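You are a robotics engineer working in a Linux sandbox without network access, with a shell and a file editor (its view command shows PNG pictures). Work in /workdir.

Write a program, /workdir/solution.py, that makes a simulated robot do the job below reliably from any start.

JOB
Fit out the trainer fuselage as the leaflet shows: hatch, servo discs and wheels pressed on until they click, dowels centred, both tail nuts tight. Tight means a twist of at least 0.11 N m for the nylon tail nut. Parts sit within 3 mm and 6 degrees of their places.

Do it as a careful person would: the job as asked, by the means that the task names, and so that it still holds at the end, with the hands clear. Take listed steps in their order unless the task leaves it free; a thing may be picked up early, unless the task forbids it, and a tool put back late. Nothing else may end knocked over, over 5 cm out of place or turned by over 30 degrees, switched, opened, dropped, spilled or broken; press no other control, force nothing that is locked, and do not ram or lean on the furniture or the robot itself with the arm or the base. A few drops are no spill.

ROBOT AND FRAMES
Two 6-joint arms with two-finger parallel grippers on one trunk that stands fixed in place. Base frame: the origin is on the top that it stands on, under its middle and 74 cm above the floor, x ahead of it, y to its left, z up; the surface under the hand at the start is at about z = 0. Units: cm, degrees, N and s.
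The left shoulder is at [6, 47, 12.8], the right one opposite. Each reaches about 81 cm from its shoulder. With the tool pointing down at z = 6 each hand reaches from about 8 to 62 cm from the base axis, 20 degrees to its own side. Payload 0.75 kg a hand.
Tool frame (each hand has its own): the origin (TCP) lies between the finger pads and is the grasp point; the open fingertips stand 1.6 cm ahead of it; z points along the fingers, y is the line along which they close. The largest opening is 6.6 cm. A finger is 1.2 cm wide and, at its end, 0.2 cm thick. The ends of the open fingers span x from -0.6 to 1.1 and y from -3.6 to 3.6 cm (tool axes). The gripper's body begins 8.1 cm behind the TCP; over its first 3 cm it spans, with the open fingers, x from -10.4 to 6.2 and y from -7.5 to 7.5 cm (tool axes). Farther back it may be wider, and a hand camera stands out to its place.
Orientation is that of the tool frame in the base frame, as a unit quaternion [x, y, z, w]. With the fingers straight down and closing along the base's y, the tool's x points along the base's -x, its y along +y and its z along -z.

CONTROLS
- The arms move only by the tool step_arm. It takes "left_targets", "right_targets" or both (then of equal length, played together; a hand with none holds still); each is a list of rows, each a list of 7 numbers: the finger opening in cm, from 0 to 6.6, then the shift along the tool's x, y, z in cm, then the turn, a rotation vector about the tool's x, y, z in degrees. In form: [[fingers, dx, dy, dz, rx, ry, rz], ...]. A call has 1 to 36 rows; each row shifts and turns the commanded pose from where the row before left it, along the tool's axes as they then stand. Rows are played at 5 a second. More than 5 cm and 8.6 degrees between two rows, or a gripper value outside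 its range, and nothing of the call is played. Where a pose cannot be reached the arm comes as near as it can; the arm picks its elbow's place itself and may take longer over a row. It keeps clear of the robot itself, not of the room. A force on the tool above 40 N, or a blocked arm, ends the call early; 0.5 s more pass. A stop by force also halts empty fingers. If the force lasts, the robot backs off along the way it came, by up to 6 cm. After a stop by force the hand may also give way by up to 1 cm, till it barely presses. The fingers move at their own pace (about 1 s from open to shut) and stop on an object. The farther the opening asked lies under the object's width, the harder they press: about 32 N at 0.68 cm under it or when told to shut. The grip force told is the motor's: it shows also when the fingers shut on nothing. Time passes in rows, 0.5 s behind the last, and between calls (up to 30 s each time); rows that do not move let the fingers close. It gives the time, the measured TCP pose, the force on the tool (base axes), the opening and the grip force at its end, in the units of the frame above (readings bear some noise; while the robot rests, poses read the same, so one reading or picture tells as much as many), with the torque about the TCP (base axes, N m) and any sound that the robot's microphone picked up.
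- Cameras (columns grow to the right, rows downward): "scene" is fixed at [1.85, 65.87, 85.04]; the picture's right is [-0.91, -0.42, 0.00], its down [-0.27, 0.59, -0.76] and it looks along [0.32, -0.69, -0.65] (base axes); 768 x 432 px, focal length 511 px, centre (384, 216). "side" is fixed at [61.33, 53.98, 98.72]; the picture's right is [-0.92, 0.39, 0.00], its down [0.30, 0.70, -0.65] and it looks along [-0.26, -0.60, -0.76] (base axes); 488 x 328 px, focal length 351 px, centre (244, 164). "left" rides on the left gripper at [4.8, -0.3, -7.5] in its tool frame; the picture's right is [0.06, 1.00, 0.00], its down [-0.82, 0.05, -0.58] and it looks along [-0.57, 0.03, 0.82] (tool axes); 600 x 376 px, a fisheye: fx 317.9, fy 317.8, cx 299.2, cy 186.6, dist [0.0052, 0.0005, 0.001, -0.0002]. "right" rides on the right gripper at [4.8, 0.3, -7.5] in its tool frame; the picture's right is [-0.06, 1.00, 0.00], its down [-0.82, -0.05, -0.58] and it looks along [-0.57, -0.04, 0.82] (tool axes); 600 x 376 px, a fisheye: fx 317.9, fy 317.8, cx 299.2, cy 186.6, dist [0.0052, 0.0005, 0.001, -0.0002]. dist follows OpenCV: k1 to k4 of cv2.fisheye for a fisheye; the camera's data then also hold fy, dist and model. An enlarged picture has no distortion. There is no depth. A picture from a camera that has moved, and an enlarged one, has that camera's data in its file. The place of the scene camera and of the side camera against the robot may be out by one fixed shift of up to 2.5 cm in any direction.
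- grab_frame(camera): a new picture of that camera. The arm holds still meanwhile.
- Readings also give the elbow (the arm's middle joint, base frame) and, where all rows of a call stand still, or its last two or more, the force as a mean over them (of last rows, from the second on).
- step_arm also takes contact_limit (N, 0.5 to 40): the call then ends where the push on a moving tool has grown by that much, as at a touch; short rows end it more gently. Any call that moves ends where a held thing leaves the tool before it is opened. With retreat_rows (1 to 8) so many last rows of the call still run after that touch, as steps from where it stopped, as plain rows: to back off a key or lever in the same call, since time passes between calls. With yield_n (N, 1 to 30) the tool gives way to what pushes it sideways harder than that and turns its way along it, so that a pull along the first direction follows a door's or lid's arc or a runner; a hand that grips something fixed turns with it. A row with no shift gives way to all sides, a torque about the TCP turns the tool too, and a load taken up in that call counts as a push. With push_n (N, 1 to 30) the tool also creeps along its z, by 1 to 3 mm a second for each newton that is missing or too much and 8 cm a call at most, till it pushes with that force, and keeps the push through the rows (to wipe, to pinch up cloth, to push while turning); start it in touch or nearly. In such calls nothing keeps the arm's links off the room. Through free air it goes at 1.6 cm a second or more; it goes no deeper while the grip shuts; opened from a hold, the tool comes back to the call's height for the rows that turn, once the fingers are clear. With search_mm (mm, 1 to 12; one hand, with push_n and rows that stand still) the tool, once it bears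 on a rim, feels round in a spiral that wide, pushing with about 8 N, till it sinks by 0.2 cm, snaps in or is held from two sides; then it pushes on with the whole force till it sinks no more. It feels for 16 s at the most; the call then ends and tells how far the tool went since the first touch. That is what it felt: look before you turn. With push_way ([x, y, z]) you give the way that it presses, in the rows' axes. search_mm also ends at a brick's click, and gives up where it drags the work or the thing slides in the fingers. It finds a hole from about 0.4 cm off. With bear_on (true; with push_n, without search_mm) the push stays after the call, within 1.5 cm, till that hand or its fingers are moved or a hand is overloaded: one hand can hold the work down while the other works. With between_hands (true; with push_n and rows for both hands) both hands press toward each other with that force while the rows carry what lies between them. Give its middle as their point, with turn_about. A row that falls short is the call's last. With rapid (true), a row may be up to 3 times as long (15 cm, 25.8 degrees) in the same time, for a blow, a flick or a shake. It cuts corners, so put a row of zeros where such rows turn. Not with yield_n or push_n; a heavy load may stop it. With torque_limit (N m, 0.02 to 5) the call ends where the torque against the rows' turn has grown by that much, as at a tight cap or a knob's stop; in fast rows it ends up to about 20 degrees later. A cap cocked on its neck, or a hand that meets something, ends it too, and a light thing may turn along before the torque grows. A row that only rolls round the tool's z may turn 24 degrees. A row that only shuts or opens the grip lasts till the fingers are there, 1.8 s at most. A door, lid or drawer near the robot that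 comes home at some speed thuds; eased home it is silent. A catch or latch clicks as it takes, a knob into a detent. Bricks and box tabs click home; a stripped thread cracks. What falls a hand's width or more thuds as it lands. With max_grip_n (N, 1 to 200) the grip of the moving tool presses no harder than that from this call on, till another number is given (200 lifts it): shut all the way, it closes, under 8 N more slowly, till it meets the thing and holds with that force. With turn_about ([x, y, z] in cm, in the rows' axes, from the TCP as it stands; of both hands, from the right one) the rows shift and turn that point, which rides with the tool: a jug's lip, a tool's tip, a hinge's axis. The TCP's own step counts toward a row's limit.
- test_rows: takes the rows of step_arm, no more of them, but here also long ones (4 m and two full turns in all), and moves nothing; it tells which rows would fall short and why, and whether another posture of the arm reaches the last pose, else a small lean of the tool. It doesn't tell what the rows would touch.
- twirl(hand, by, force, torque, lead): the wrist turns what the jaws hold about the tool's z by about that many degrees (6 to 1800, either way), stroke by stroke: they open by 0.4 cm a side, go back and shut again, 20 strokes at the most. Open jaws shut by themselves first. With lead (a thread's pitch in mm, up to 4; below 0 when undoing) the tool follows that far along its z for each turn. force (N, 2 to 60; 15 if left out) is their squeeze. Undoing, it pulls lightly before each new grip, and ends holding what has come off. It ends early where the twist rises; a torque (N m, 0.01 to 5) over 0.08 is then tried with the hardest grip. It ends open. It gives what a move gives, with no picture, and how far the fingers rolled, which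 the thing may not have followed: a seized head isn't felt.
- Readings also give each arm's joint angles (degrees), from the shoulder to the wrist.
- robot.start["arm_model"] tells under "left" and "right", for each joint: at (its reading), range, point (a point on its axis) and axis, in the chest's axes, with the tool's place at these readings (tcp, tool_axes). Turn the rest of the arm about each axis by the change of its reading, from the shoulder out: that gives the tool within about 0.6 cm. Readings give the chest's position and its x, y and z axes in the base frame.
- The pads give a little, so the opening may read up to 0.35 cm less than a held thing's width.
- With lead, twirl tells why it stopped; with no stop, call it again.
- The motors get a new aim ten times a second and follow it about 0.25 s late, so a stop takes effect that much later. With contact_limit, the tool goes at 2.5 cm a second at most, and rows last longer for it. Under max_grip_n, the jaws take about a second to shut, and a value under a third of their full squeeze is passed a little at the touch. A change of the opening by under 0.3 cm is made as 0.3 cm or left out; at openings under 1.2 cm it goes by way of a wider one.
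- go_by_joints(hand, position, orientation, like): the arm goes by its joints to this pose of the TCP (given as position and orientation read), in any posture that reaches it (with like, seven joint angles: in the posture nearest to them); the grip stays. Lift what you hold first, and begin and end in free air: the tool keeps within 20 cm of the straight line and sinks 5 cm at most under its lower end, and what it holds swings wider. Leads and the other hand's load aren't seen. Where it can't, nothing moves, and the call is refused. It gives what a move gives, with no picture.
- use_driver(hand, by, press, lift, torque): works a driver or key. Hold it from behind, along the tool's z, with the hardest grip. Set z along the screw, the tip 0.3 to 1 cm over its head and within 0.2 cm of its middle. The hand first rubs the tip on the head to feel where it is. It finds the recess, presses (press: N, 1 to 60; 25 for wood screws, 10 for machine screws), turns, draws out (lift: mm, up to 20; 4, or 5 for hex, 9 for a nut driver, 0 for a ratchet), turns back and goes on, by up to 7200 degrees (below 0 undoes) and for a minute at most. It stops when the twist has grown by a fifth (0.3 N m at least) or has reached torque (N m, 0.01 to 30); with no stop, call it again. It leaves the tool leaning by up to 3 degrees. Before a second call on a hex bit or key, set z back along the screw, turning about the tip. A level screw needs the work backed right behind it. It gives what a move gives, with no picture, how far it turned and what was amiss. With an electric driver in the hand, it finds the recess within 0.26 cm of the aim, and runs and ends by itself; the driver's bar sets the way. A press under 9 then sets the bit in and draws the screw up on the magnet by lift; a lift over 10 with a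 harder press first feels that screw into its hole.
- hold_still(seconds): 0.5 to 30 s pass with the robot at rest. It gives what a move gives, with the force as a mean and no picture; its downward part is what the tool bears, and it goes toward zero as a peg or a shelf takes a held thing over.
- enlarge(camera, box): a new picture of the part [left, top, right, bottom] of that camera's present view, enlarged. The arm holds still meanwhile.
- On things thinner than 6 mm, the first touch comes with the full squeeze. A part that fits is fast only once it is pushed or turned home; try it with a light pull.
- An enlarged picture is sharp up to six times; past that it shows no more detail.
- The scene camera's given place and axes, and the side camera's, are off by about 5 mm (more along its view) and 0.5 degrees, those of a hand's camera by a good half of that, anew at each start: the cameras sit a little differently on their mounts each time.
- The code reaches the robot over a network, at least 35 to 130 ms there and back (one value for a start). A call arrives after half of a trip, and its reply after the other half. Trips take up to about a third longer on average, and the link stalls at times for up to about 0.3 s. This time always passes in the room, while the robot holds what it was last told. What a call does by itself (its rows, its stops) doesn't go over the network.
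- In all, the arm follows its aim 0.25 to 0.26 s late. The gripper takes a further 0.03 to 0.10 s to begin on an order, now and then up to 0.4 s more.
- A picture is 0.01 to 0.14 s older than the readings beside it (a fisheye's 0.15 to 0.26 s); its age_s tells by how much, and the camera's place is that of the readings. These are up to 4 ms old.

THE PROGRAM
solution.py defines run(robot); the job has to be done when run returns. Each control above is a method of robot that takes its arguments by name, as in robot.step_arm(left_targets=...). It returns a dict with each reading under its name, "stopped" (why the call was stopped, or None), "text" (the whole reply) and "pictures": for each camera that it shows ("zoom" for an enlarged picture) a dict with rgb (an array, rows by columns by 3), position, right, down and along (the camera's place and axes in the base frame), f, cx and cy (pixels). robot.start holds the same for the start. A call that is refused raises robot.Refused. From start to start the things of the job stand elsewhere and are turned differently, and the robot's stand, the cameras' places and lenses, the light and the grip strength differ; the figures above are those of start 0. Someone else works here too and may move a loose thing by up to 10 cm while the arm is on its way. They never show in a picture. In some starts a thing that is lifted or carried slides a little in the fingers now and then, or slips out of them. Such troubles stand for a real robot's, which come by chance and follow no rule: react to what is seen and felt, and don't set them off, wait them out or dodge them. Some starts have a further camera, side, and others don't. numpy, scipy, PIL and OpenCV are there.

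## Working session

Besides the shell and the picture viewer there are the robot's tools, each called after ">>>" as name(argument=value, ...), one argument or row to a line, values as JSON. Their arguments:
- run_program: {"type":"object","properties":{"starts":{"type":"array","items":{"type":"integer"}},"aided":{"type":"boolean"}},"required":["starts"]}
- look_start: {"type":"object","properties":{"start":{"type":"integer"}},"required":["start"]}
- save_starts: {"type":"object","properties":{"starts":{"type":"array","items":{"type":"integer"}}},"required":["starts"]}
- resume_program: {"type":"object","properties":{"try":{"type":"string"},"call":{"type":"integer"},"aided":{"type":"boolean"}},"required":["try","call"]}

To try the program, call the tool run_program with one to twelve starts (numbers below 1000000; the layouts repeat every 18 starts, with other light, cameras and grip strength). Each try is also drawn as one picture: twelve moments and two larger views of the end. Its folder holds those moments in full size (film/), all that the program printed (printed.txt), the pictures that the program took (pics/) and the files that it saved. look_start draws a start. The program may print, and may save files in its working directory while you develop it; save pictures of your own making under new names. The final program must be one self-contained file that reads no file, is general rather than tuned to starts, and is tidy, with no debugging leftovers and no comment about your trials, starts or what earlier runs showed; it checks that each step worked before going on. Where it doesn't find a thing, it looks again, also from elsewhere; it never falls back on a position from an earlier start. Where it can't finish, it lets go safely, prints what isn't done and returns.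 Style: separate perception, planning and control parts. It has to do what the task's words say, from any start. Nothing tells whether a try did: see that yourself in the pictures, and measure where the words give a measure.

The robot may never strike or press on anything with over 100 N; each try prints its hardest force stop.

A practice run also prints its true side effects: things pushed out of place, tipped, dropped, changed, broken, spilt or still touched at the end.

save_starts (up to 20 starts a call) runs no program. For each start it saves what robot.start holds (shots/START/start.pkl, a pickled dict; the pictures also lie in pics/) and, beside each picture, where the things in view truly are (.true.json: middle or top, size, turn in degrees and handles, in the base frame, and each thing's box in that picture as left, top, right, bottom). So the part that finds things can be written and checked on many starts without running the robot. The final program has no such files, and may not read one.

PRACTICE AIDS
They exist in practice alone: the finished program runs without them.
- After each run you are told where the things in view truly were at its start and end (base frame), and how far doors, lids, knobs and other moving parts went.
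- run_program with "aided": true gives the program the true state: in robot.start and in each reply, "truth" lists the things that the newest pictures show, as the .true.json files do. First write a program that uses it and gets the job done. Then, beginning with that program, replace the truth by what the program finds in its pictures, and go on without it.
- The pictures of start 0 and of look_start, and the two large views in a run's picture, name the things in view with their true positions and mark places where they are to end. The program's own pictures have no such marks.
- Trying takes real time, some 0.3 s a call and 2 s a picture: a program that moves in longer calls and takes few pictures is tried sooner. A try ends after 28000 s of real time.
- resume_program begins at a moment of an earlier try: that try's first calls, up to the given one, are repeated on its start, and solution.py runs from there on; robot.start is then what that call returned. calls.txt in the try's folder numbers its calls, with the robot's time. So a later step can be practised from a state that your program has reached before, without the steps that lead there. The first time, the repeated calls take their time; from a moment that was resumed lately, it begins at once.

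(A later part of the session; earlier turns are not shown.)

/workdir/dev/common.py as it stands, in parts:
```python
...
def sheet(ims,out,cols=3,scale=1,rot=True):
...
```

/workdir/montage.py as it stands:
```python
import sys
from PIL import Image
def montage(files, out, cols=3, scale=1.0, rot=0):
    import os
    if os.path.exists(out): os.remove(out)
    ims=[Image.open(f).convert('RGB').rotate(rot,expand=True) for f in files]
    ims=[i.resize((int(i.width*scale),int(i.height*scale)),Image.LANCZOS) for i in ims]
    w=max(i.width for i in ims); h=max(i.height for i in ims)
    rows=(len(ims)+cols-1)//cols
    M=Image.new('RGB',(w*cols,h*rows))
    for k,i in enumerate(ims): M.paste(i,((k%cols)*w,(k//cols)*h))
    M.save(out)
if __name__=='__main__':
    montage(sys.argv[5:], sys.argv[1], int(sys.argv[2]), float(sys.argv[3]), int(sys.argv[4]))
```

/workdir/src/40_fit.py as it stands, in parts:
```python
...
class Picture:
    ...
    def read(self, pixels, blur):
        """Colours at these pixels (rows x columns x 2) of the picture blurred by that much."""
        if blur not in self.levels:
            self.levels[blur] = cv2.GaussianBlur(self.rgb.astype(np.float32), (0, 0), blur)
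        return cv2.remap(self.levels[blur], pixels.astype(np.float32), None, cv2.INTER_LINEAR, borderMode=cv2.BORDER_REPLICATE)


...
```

View /workdir/v/a.png

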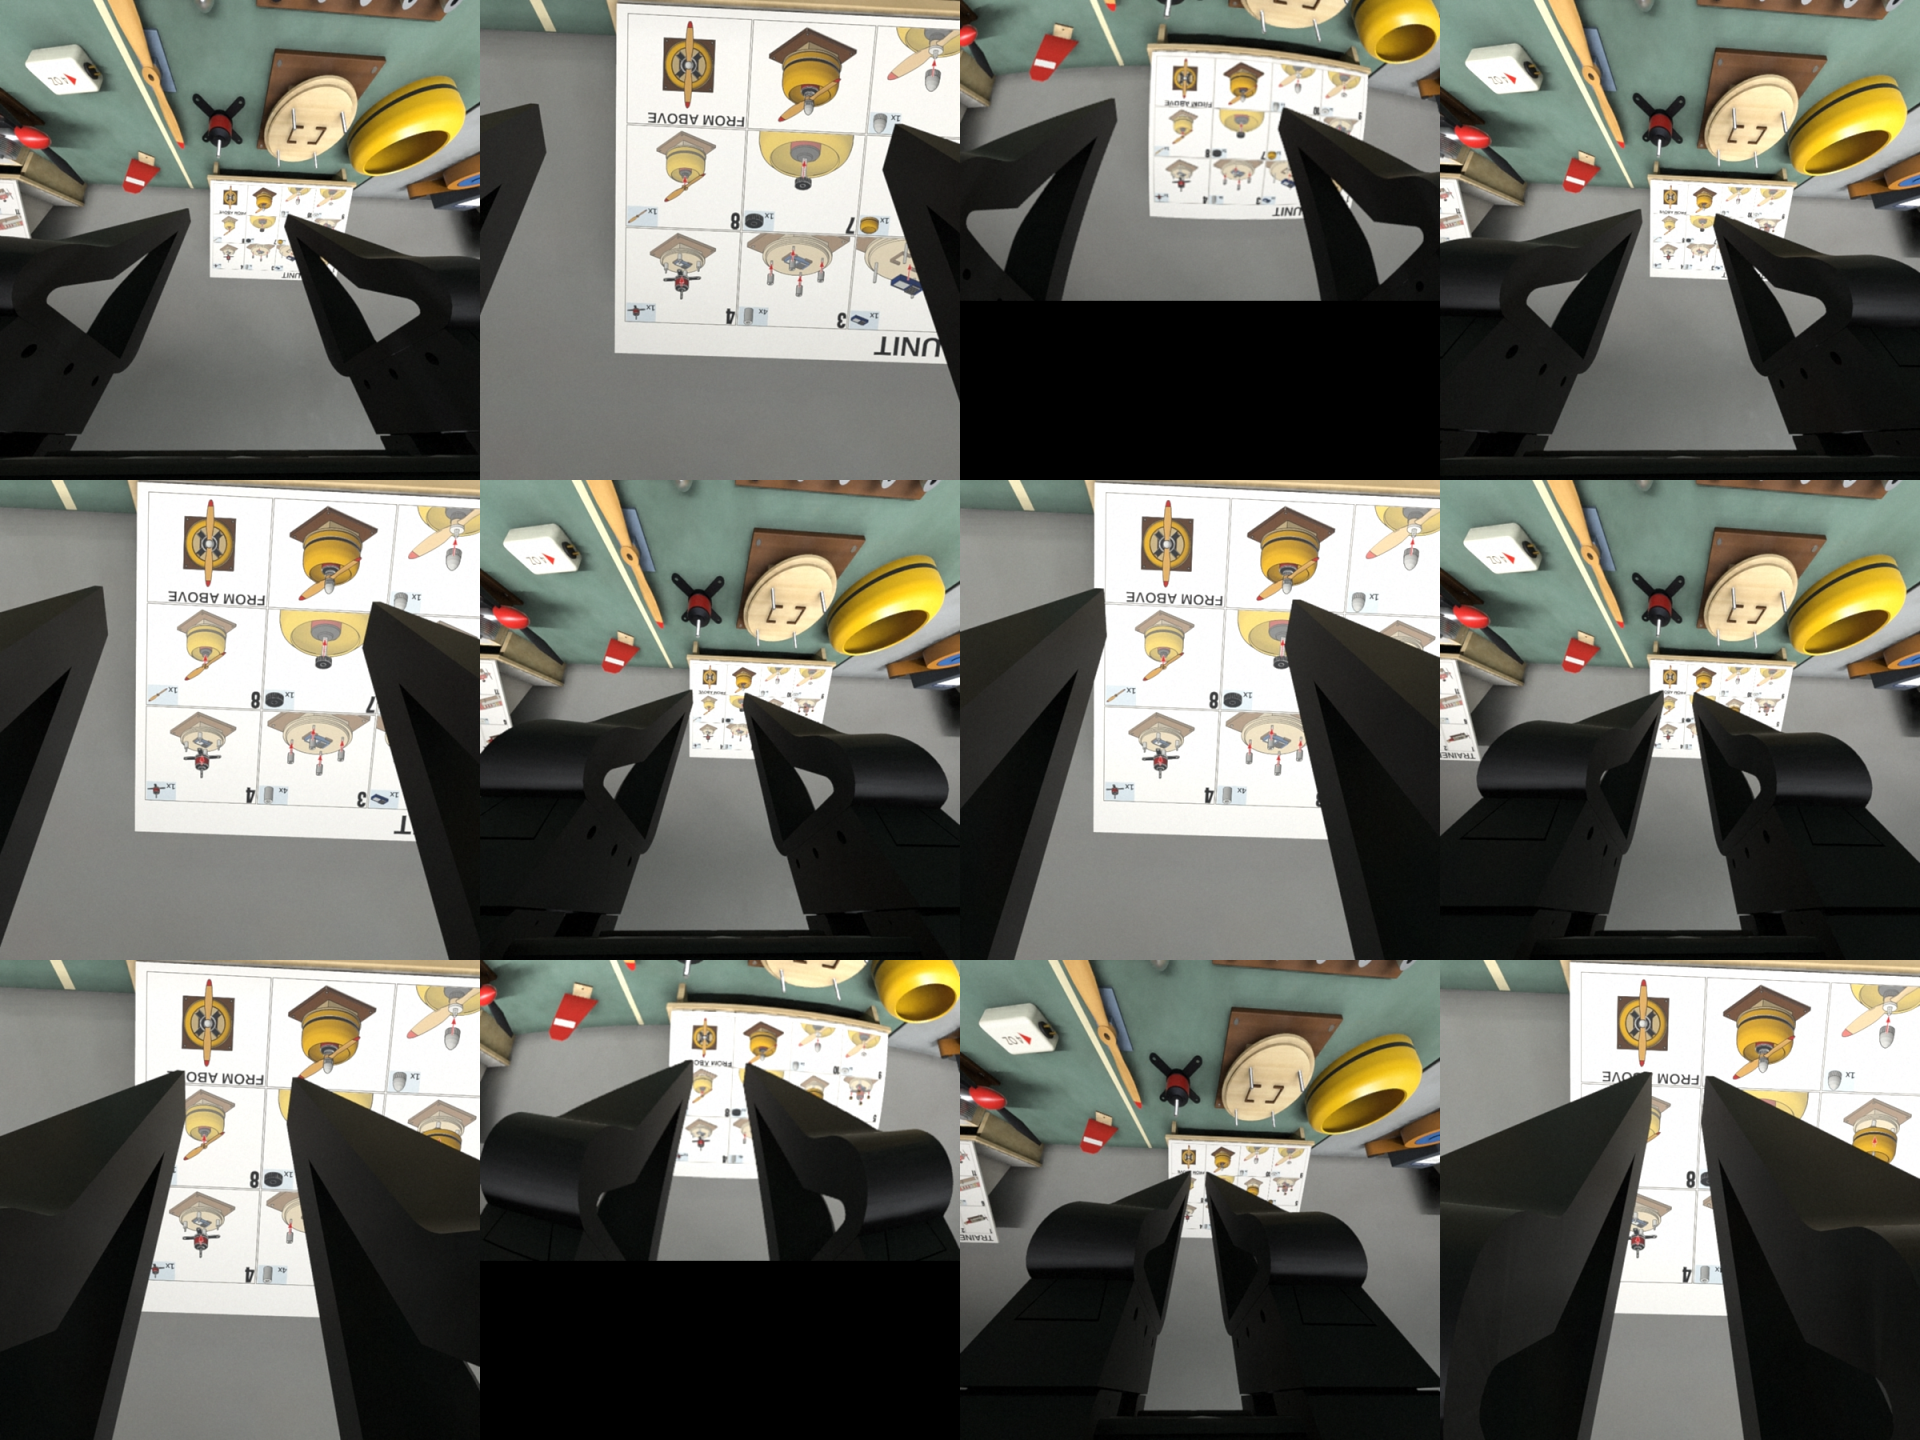

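View /workdir/v/b.png

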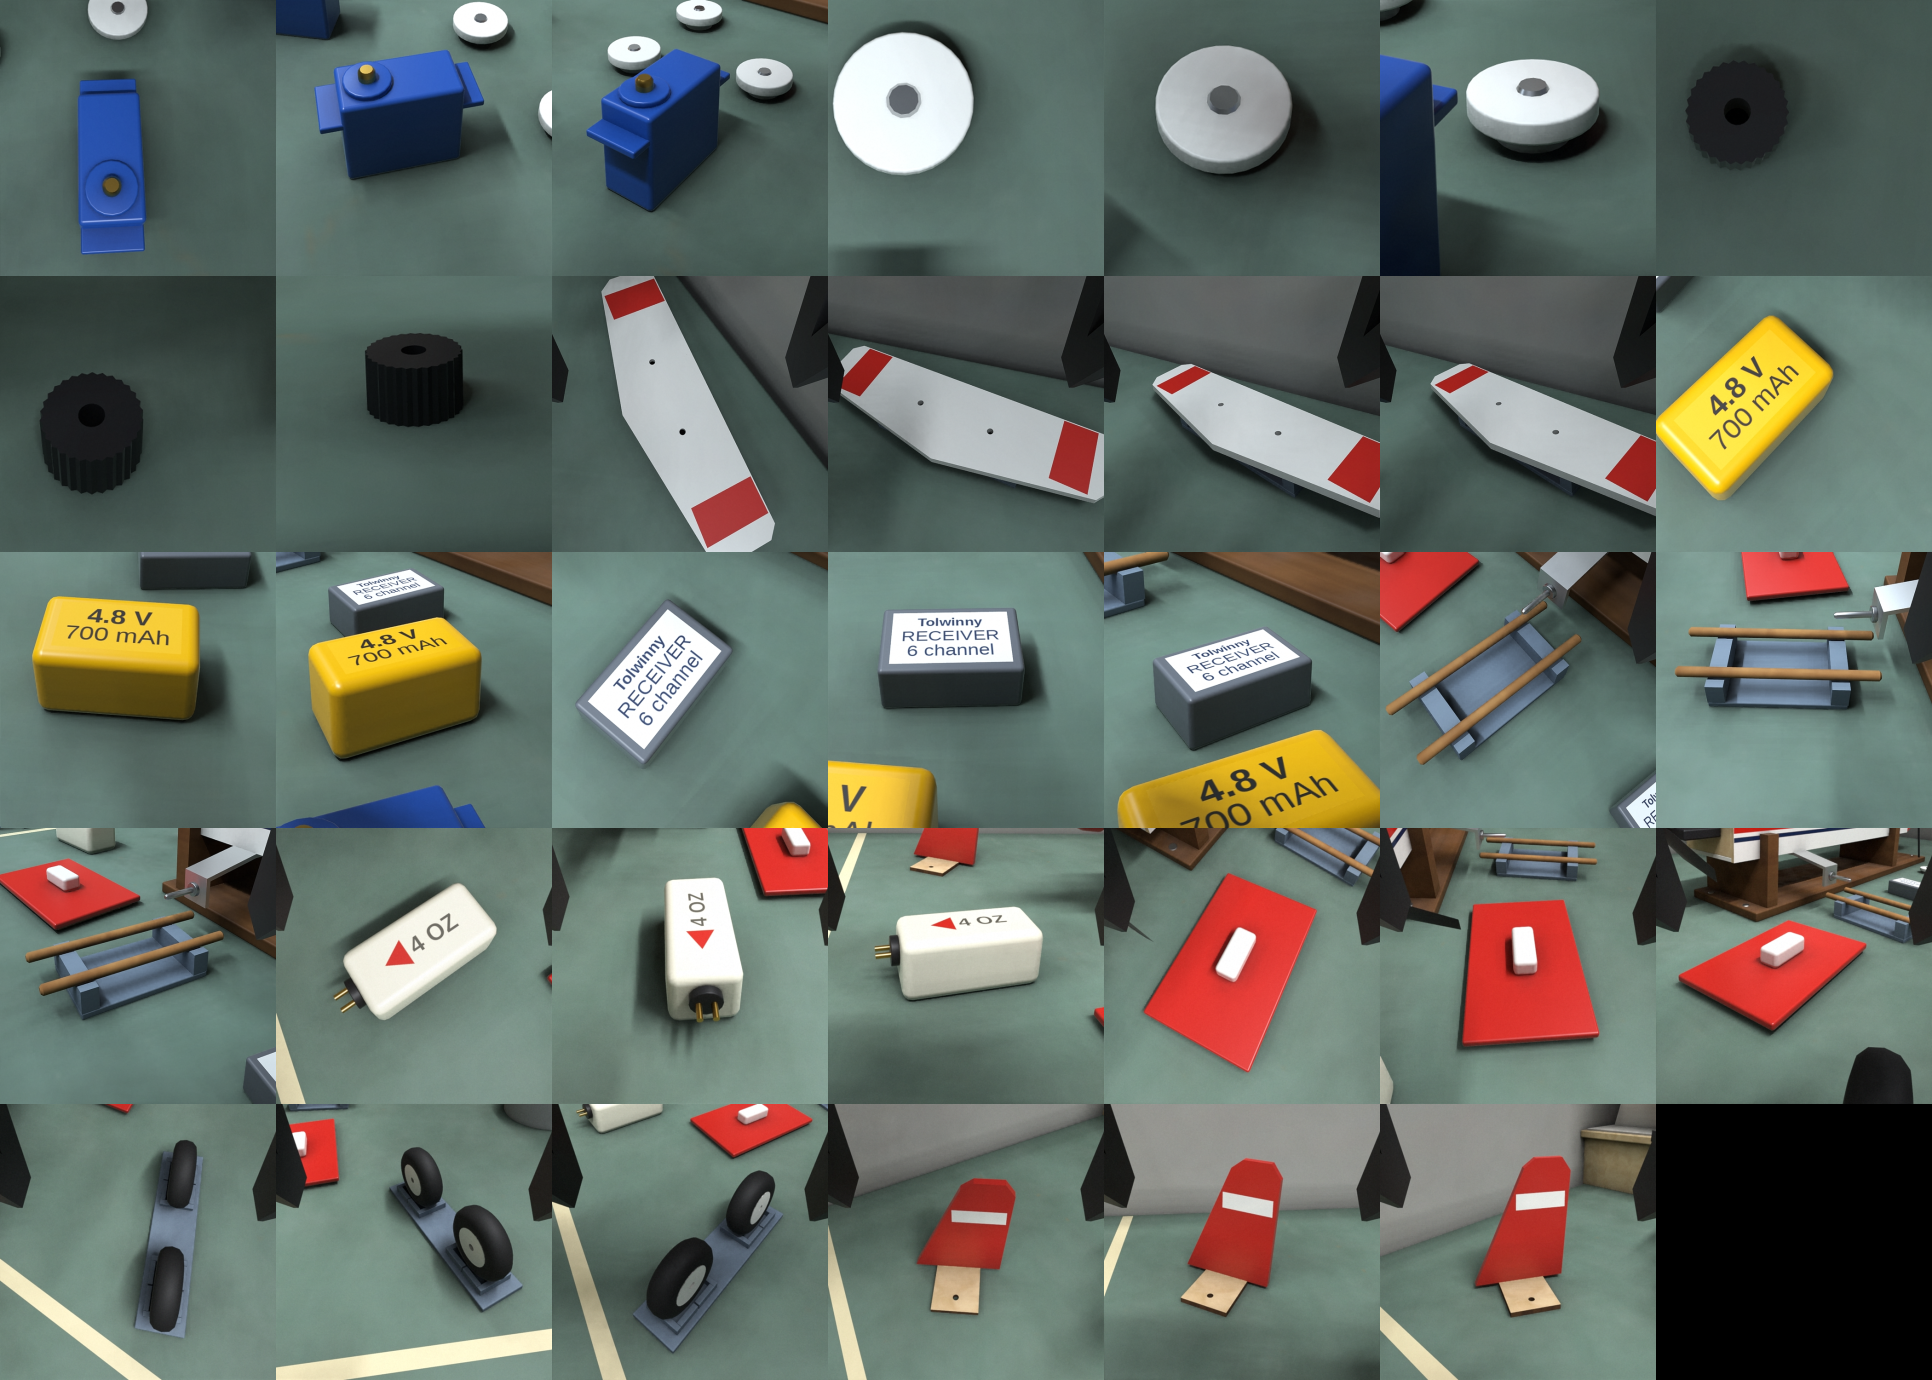

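```bash
cd /workdir && cat > /tmp/t.py <<'E'
exec(open('/workdir/dev/common.py').read())
L=[l for l in pickle.load(open('runs/006_start0/log.pkl','rb')) if l['kind']=='pic']
print([(l['hand'],l['box']) for l in L])
sheet([l['pic']['rgb'] for l in L][:20],'v/a.png',5,.64)
E
python /tmp/t.py; python montage.py v/b.png 3 0.8 0 runs/002_start0/pics/00[1-9]_zoom.png; cat dev/fus.py | head -50
```

```text
[('right', None), ('right', [190, 5, 410, 225]), ('right', None), ('right', [190, 5, 410, 225]), ('right', None), ('right', [190, 5, 410, 225]), ('right', None), ('right', [190, 5, 410, 225]), ('right', None), ('right', [190, 5, 410, 225]), ('right', None), ('right', [190, 5, 410, 225]), ('right', None), ('right', [190, 5, 410, 225]), ('right', None), ('right', [190, 5, 410, 225]), ('right', None), ('right', [190, 5, 410, 225]), ('right', None), ('right', [190, 5, 410, 225]), ('right', None), ('right', [190, 5, 410, 225]), ('right', None), ('right', [190, 5, 410, 225]), ('right', None), ('right', [190, 5, 410, 225]), ('right', None), ('right', [190, 5, 410, 225]), ('right', None), ('right', [190, 5, 410, 225]), ('right', None), ('right', [190, 5, 410, 225]), ('right', None), ('right', [190, 5, 410, 225]), ('left', None), ('left', [190, 5, 410, 225]), ('left', None), ('left', [190, 5, 410, 225]), ('left', None), ('left', [190, 5, 410, 225])]
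exec(open('/workdir/dev/common.py').read())
def build(p):
    S=[]; H=p.H; w=p.w; wi=p.wi
    for s in(1,-1):
        S.append(box((-p.L,0),(s*wi,s*w),(p.zb,H),'ply',faces=[((0,s,0),'white'),((0,-s,0),'lining')]))
        S.append(box((-p.L+p.sm,-p.sm),(s*w,s*(w+.004)),(p.r0,p.r1),'red'))
        S.append(box((-p.L+p.sm,-p.sm),(s*w,s*(w+.004)),(p.n0,p.n1),'navy'))
        for x in(p.hx0,p.hx1): S.append(rod(p.hr,'y',(x,p.hz),(s*(wi-.004),s*(w+.004)),'hole'))
        S.append(box((-p.L,-p.b1),(s*p.pw,s*wi),(p.t0,p.t1),'brown',faces=[((0,0,1),'ply')]))
        S.append(box((-p.L,-p.pr),(s*p.rw,s*p.pw),(p.t0,p.t1),'brown',faces=[((0,0,1),'ply')]))
        S.append(box((-p.L,-p.rr),(s*p.sw,s*p.rw),(p.t0,p.t1),'brown',faces=[((0,0,1),'ply')]))
        for a,b in((p.g0,p.g2),(p.g3,p.g5)): S.append(box((-a,-b),(s*p.gi,s*p.go),(p.fz,p.gz),'black'))
        S.append(turned([(p.sr,p.pz1),(p.sr,p.sz-.15),(p.sr*.55,p.sz)],'z',(-p.sx,s*p.sy),'steel',sides=12))
        S.append(prism([(s*p.l0,p.lz0),(s*p.l1,p.lz1),(s*p.l1,p.lz1-.3),(s*p.l0,p.lz0-.3)],'x',(-p.ax-p.lw,-p.ax+p.lw),'steel'))
        S.append(box((-p.ax-p.lw,-p.ax+p.lw),(s*(p.l1-p.lt),s*p.l1),(p.lz2,p.lz1),'steel'))
        S.append(rod(p.cr,'y',(-p.ax,p.az),(s*p.l1,s*p.cy),'steel',sides=16))
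        S.append(turned([(p.ar,s*p.cy),(p.ar,s*(p.ay-.2)),(p.ar*.5,s*p.ay)],'y',(-p.ax,p.az),'steel',sides=12))
        for a,b in((p.c0,p.c1),(p.c2,p.c3)): S.append(box((-a,-b),(s*p.ci,s*p.co),(p.bz1,p.cz),'brown'))
    for a,b in((p.c0,p.c1),(p.c2,p.c3)): S.append(box((-a,-b),2*p.ci,(p.bz1,p.zb),'brown'))
    for a,b in((0,p.fw),(p.b0,p.b1),(p.L-p.rw2,p.L)): S.append(box((-a,-b),2*wi,(p.zb,H),'ply'))
    for a,b,hw in((p.b1,p.pf,p.pw),(p.pr,p.rf,p.rw),(p.rr,p.s0,p.sw),(p.s0+p.sl,p.s0+p.sp,p.sw),(p.s0+p.sp+p.sl,p.s0+2*p.sp,p.sw),(p.s0+2*p.sp+p.sl,p.L,p.sw)):
        S.append(box((-a,-b),2*hw,(p.t0,p.t1),'brown',faces=[((0,0,1),'ply')]))
    S.append(box((-p.b1,-p.pr-1),2*wi,(p.zb,p.k1),'foam',traced=False)); S.append(box((-p.pr-1,-p.rr-1),2*wi,(p.zb,p.k2),'foam',traced=False))
    S.append(box((-p.b1,-p.L),2*wi,(p.zb,p.zb+.3),'foam',traced=False))
    S.append(box((-p.b0,0),2*wi,(p.zb,p.fz),'ply'))
    for a,b in((p.g0,p.g1),(p.g4,p.g5)): S.append(box((-a,-b),2*p.gi,(p.fz,p.gz),'black'))
    S.append(Solid([(-p.L,s*w,z) for s in(1,-1) for z in(p.zb,H)]+[(-p.tx,s*p.tw,z) for s in(1,-1) for z in(p.tz0,p.tz1)],'red'))
    S.append(box((-p.px0,-p.px1),2*p.py,(p.pz0,p.pz1),'ply'))
    S.append(box((-p.bx0,-p.bx1),2*p.by,(p.bz0,p.bz1),'brown'))
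    S.append(rod(p.er,'z',(p.ex,0),(10,p.ez),'steel',traced=False))
    return S
P=dict(H=13.5,w=4,wi=3.6,L=39.1,zb=6.7,sm=0.1,r0=9.2,r1=11.2,n0=8.2,n1=8.7,hx0=-13.6,hx1=-37.6,hr=.35,hz=12.7,b0=12.4,b1=12.8,fw=.4,rw2=.4,pw=2.65,rw=2.3,sw=2.05,pf=14.65,pr=17.65,rf=19.6,rr=22.5,s0=24.6,sl=2.05,sp=4.4,t0=11.3,t1=11.9,
 g0=1.8,g1=2.2,g2=4.9,g3=8.8,g4=11.6,g5=12,gi=2.1,go=2.5,fz=8.2,gz=9,sr=.2,sz=15.9,sx=55.6,sy=3.35,pz0=13.5,pz1=13.8,px0=52.55,px1=58.6,py=4.5,l0=3.5,l1=8.4,lz0=6.7,lz1=5.65,lz2=3.55,lw=1,lt=.3,ax=9.6,az=4.7,cr=.4,cy=8.7,ar=.2,ay=10.7,
 c0=4.7,c1=6.0,c2=32.5,c3=34,ci=4.05,co=5.1,cz=9,bz0=0,bz1=1,bx0=1.8,bx1=43,by=5.5,tx=59.5,tw=.9,tz0=11.5,tz1=13.5,k1=10.2,k2=10.8,er=1.4,ex=2.2,ez=14.4)
if __name__=='__main__':
    L=[l for l in pickle.load(open('runs/006_start0/log.pkl','rb')) if l['kind']=='pic' and l['box']]
    pics=[Picture(l['pic']) for l in L]
    poses=[inverse(pose(o+[0,0,13.5],Rotation.from_matrix(R.T).as_matrix())) for o,R in pickle.load(open('dev/poses6.pkl','rb'))]
    sig={'*':.3,'H':0,'w':0,'er':0,'ex':0,'ez':0,'l0':0}
    t=time.time()
    P,poses=bundle(build,P,sig,pics,poses,[8,8,6,5,4,3,2,1.5,1,1]); print(time.time()-t)
    pickle.dump((dict(P),poses),open('dev/fus.pkl','wb'))
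    sheet([draw(pics[k],placed(build(P),poses[k])) for k in[0,5,12,14,15,18]],'v/a.png')
```

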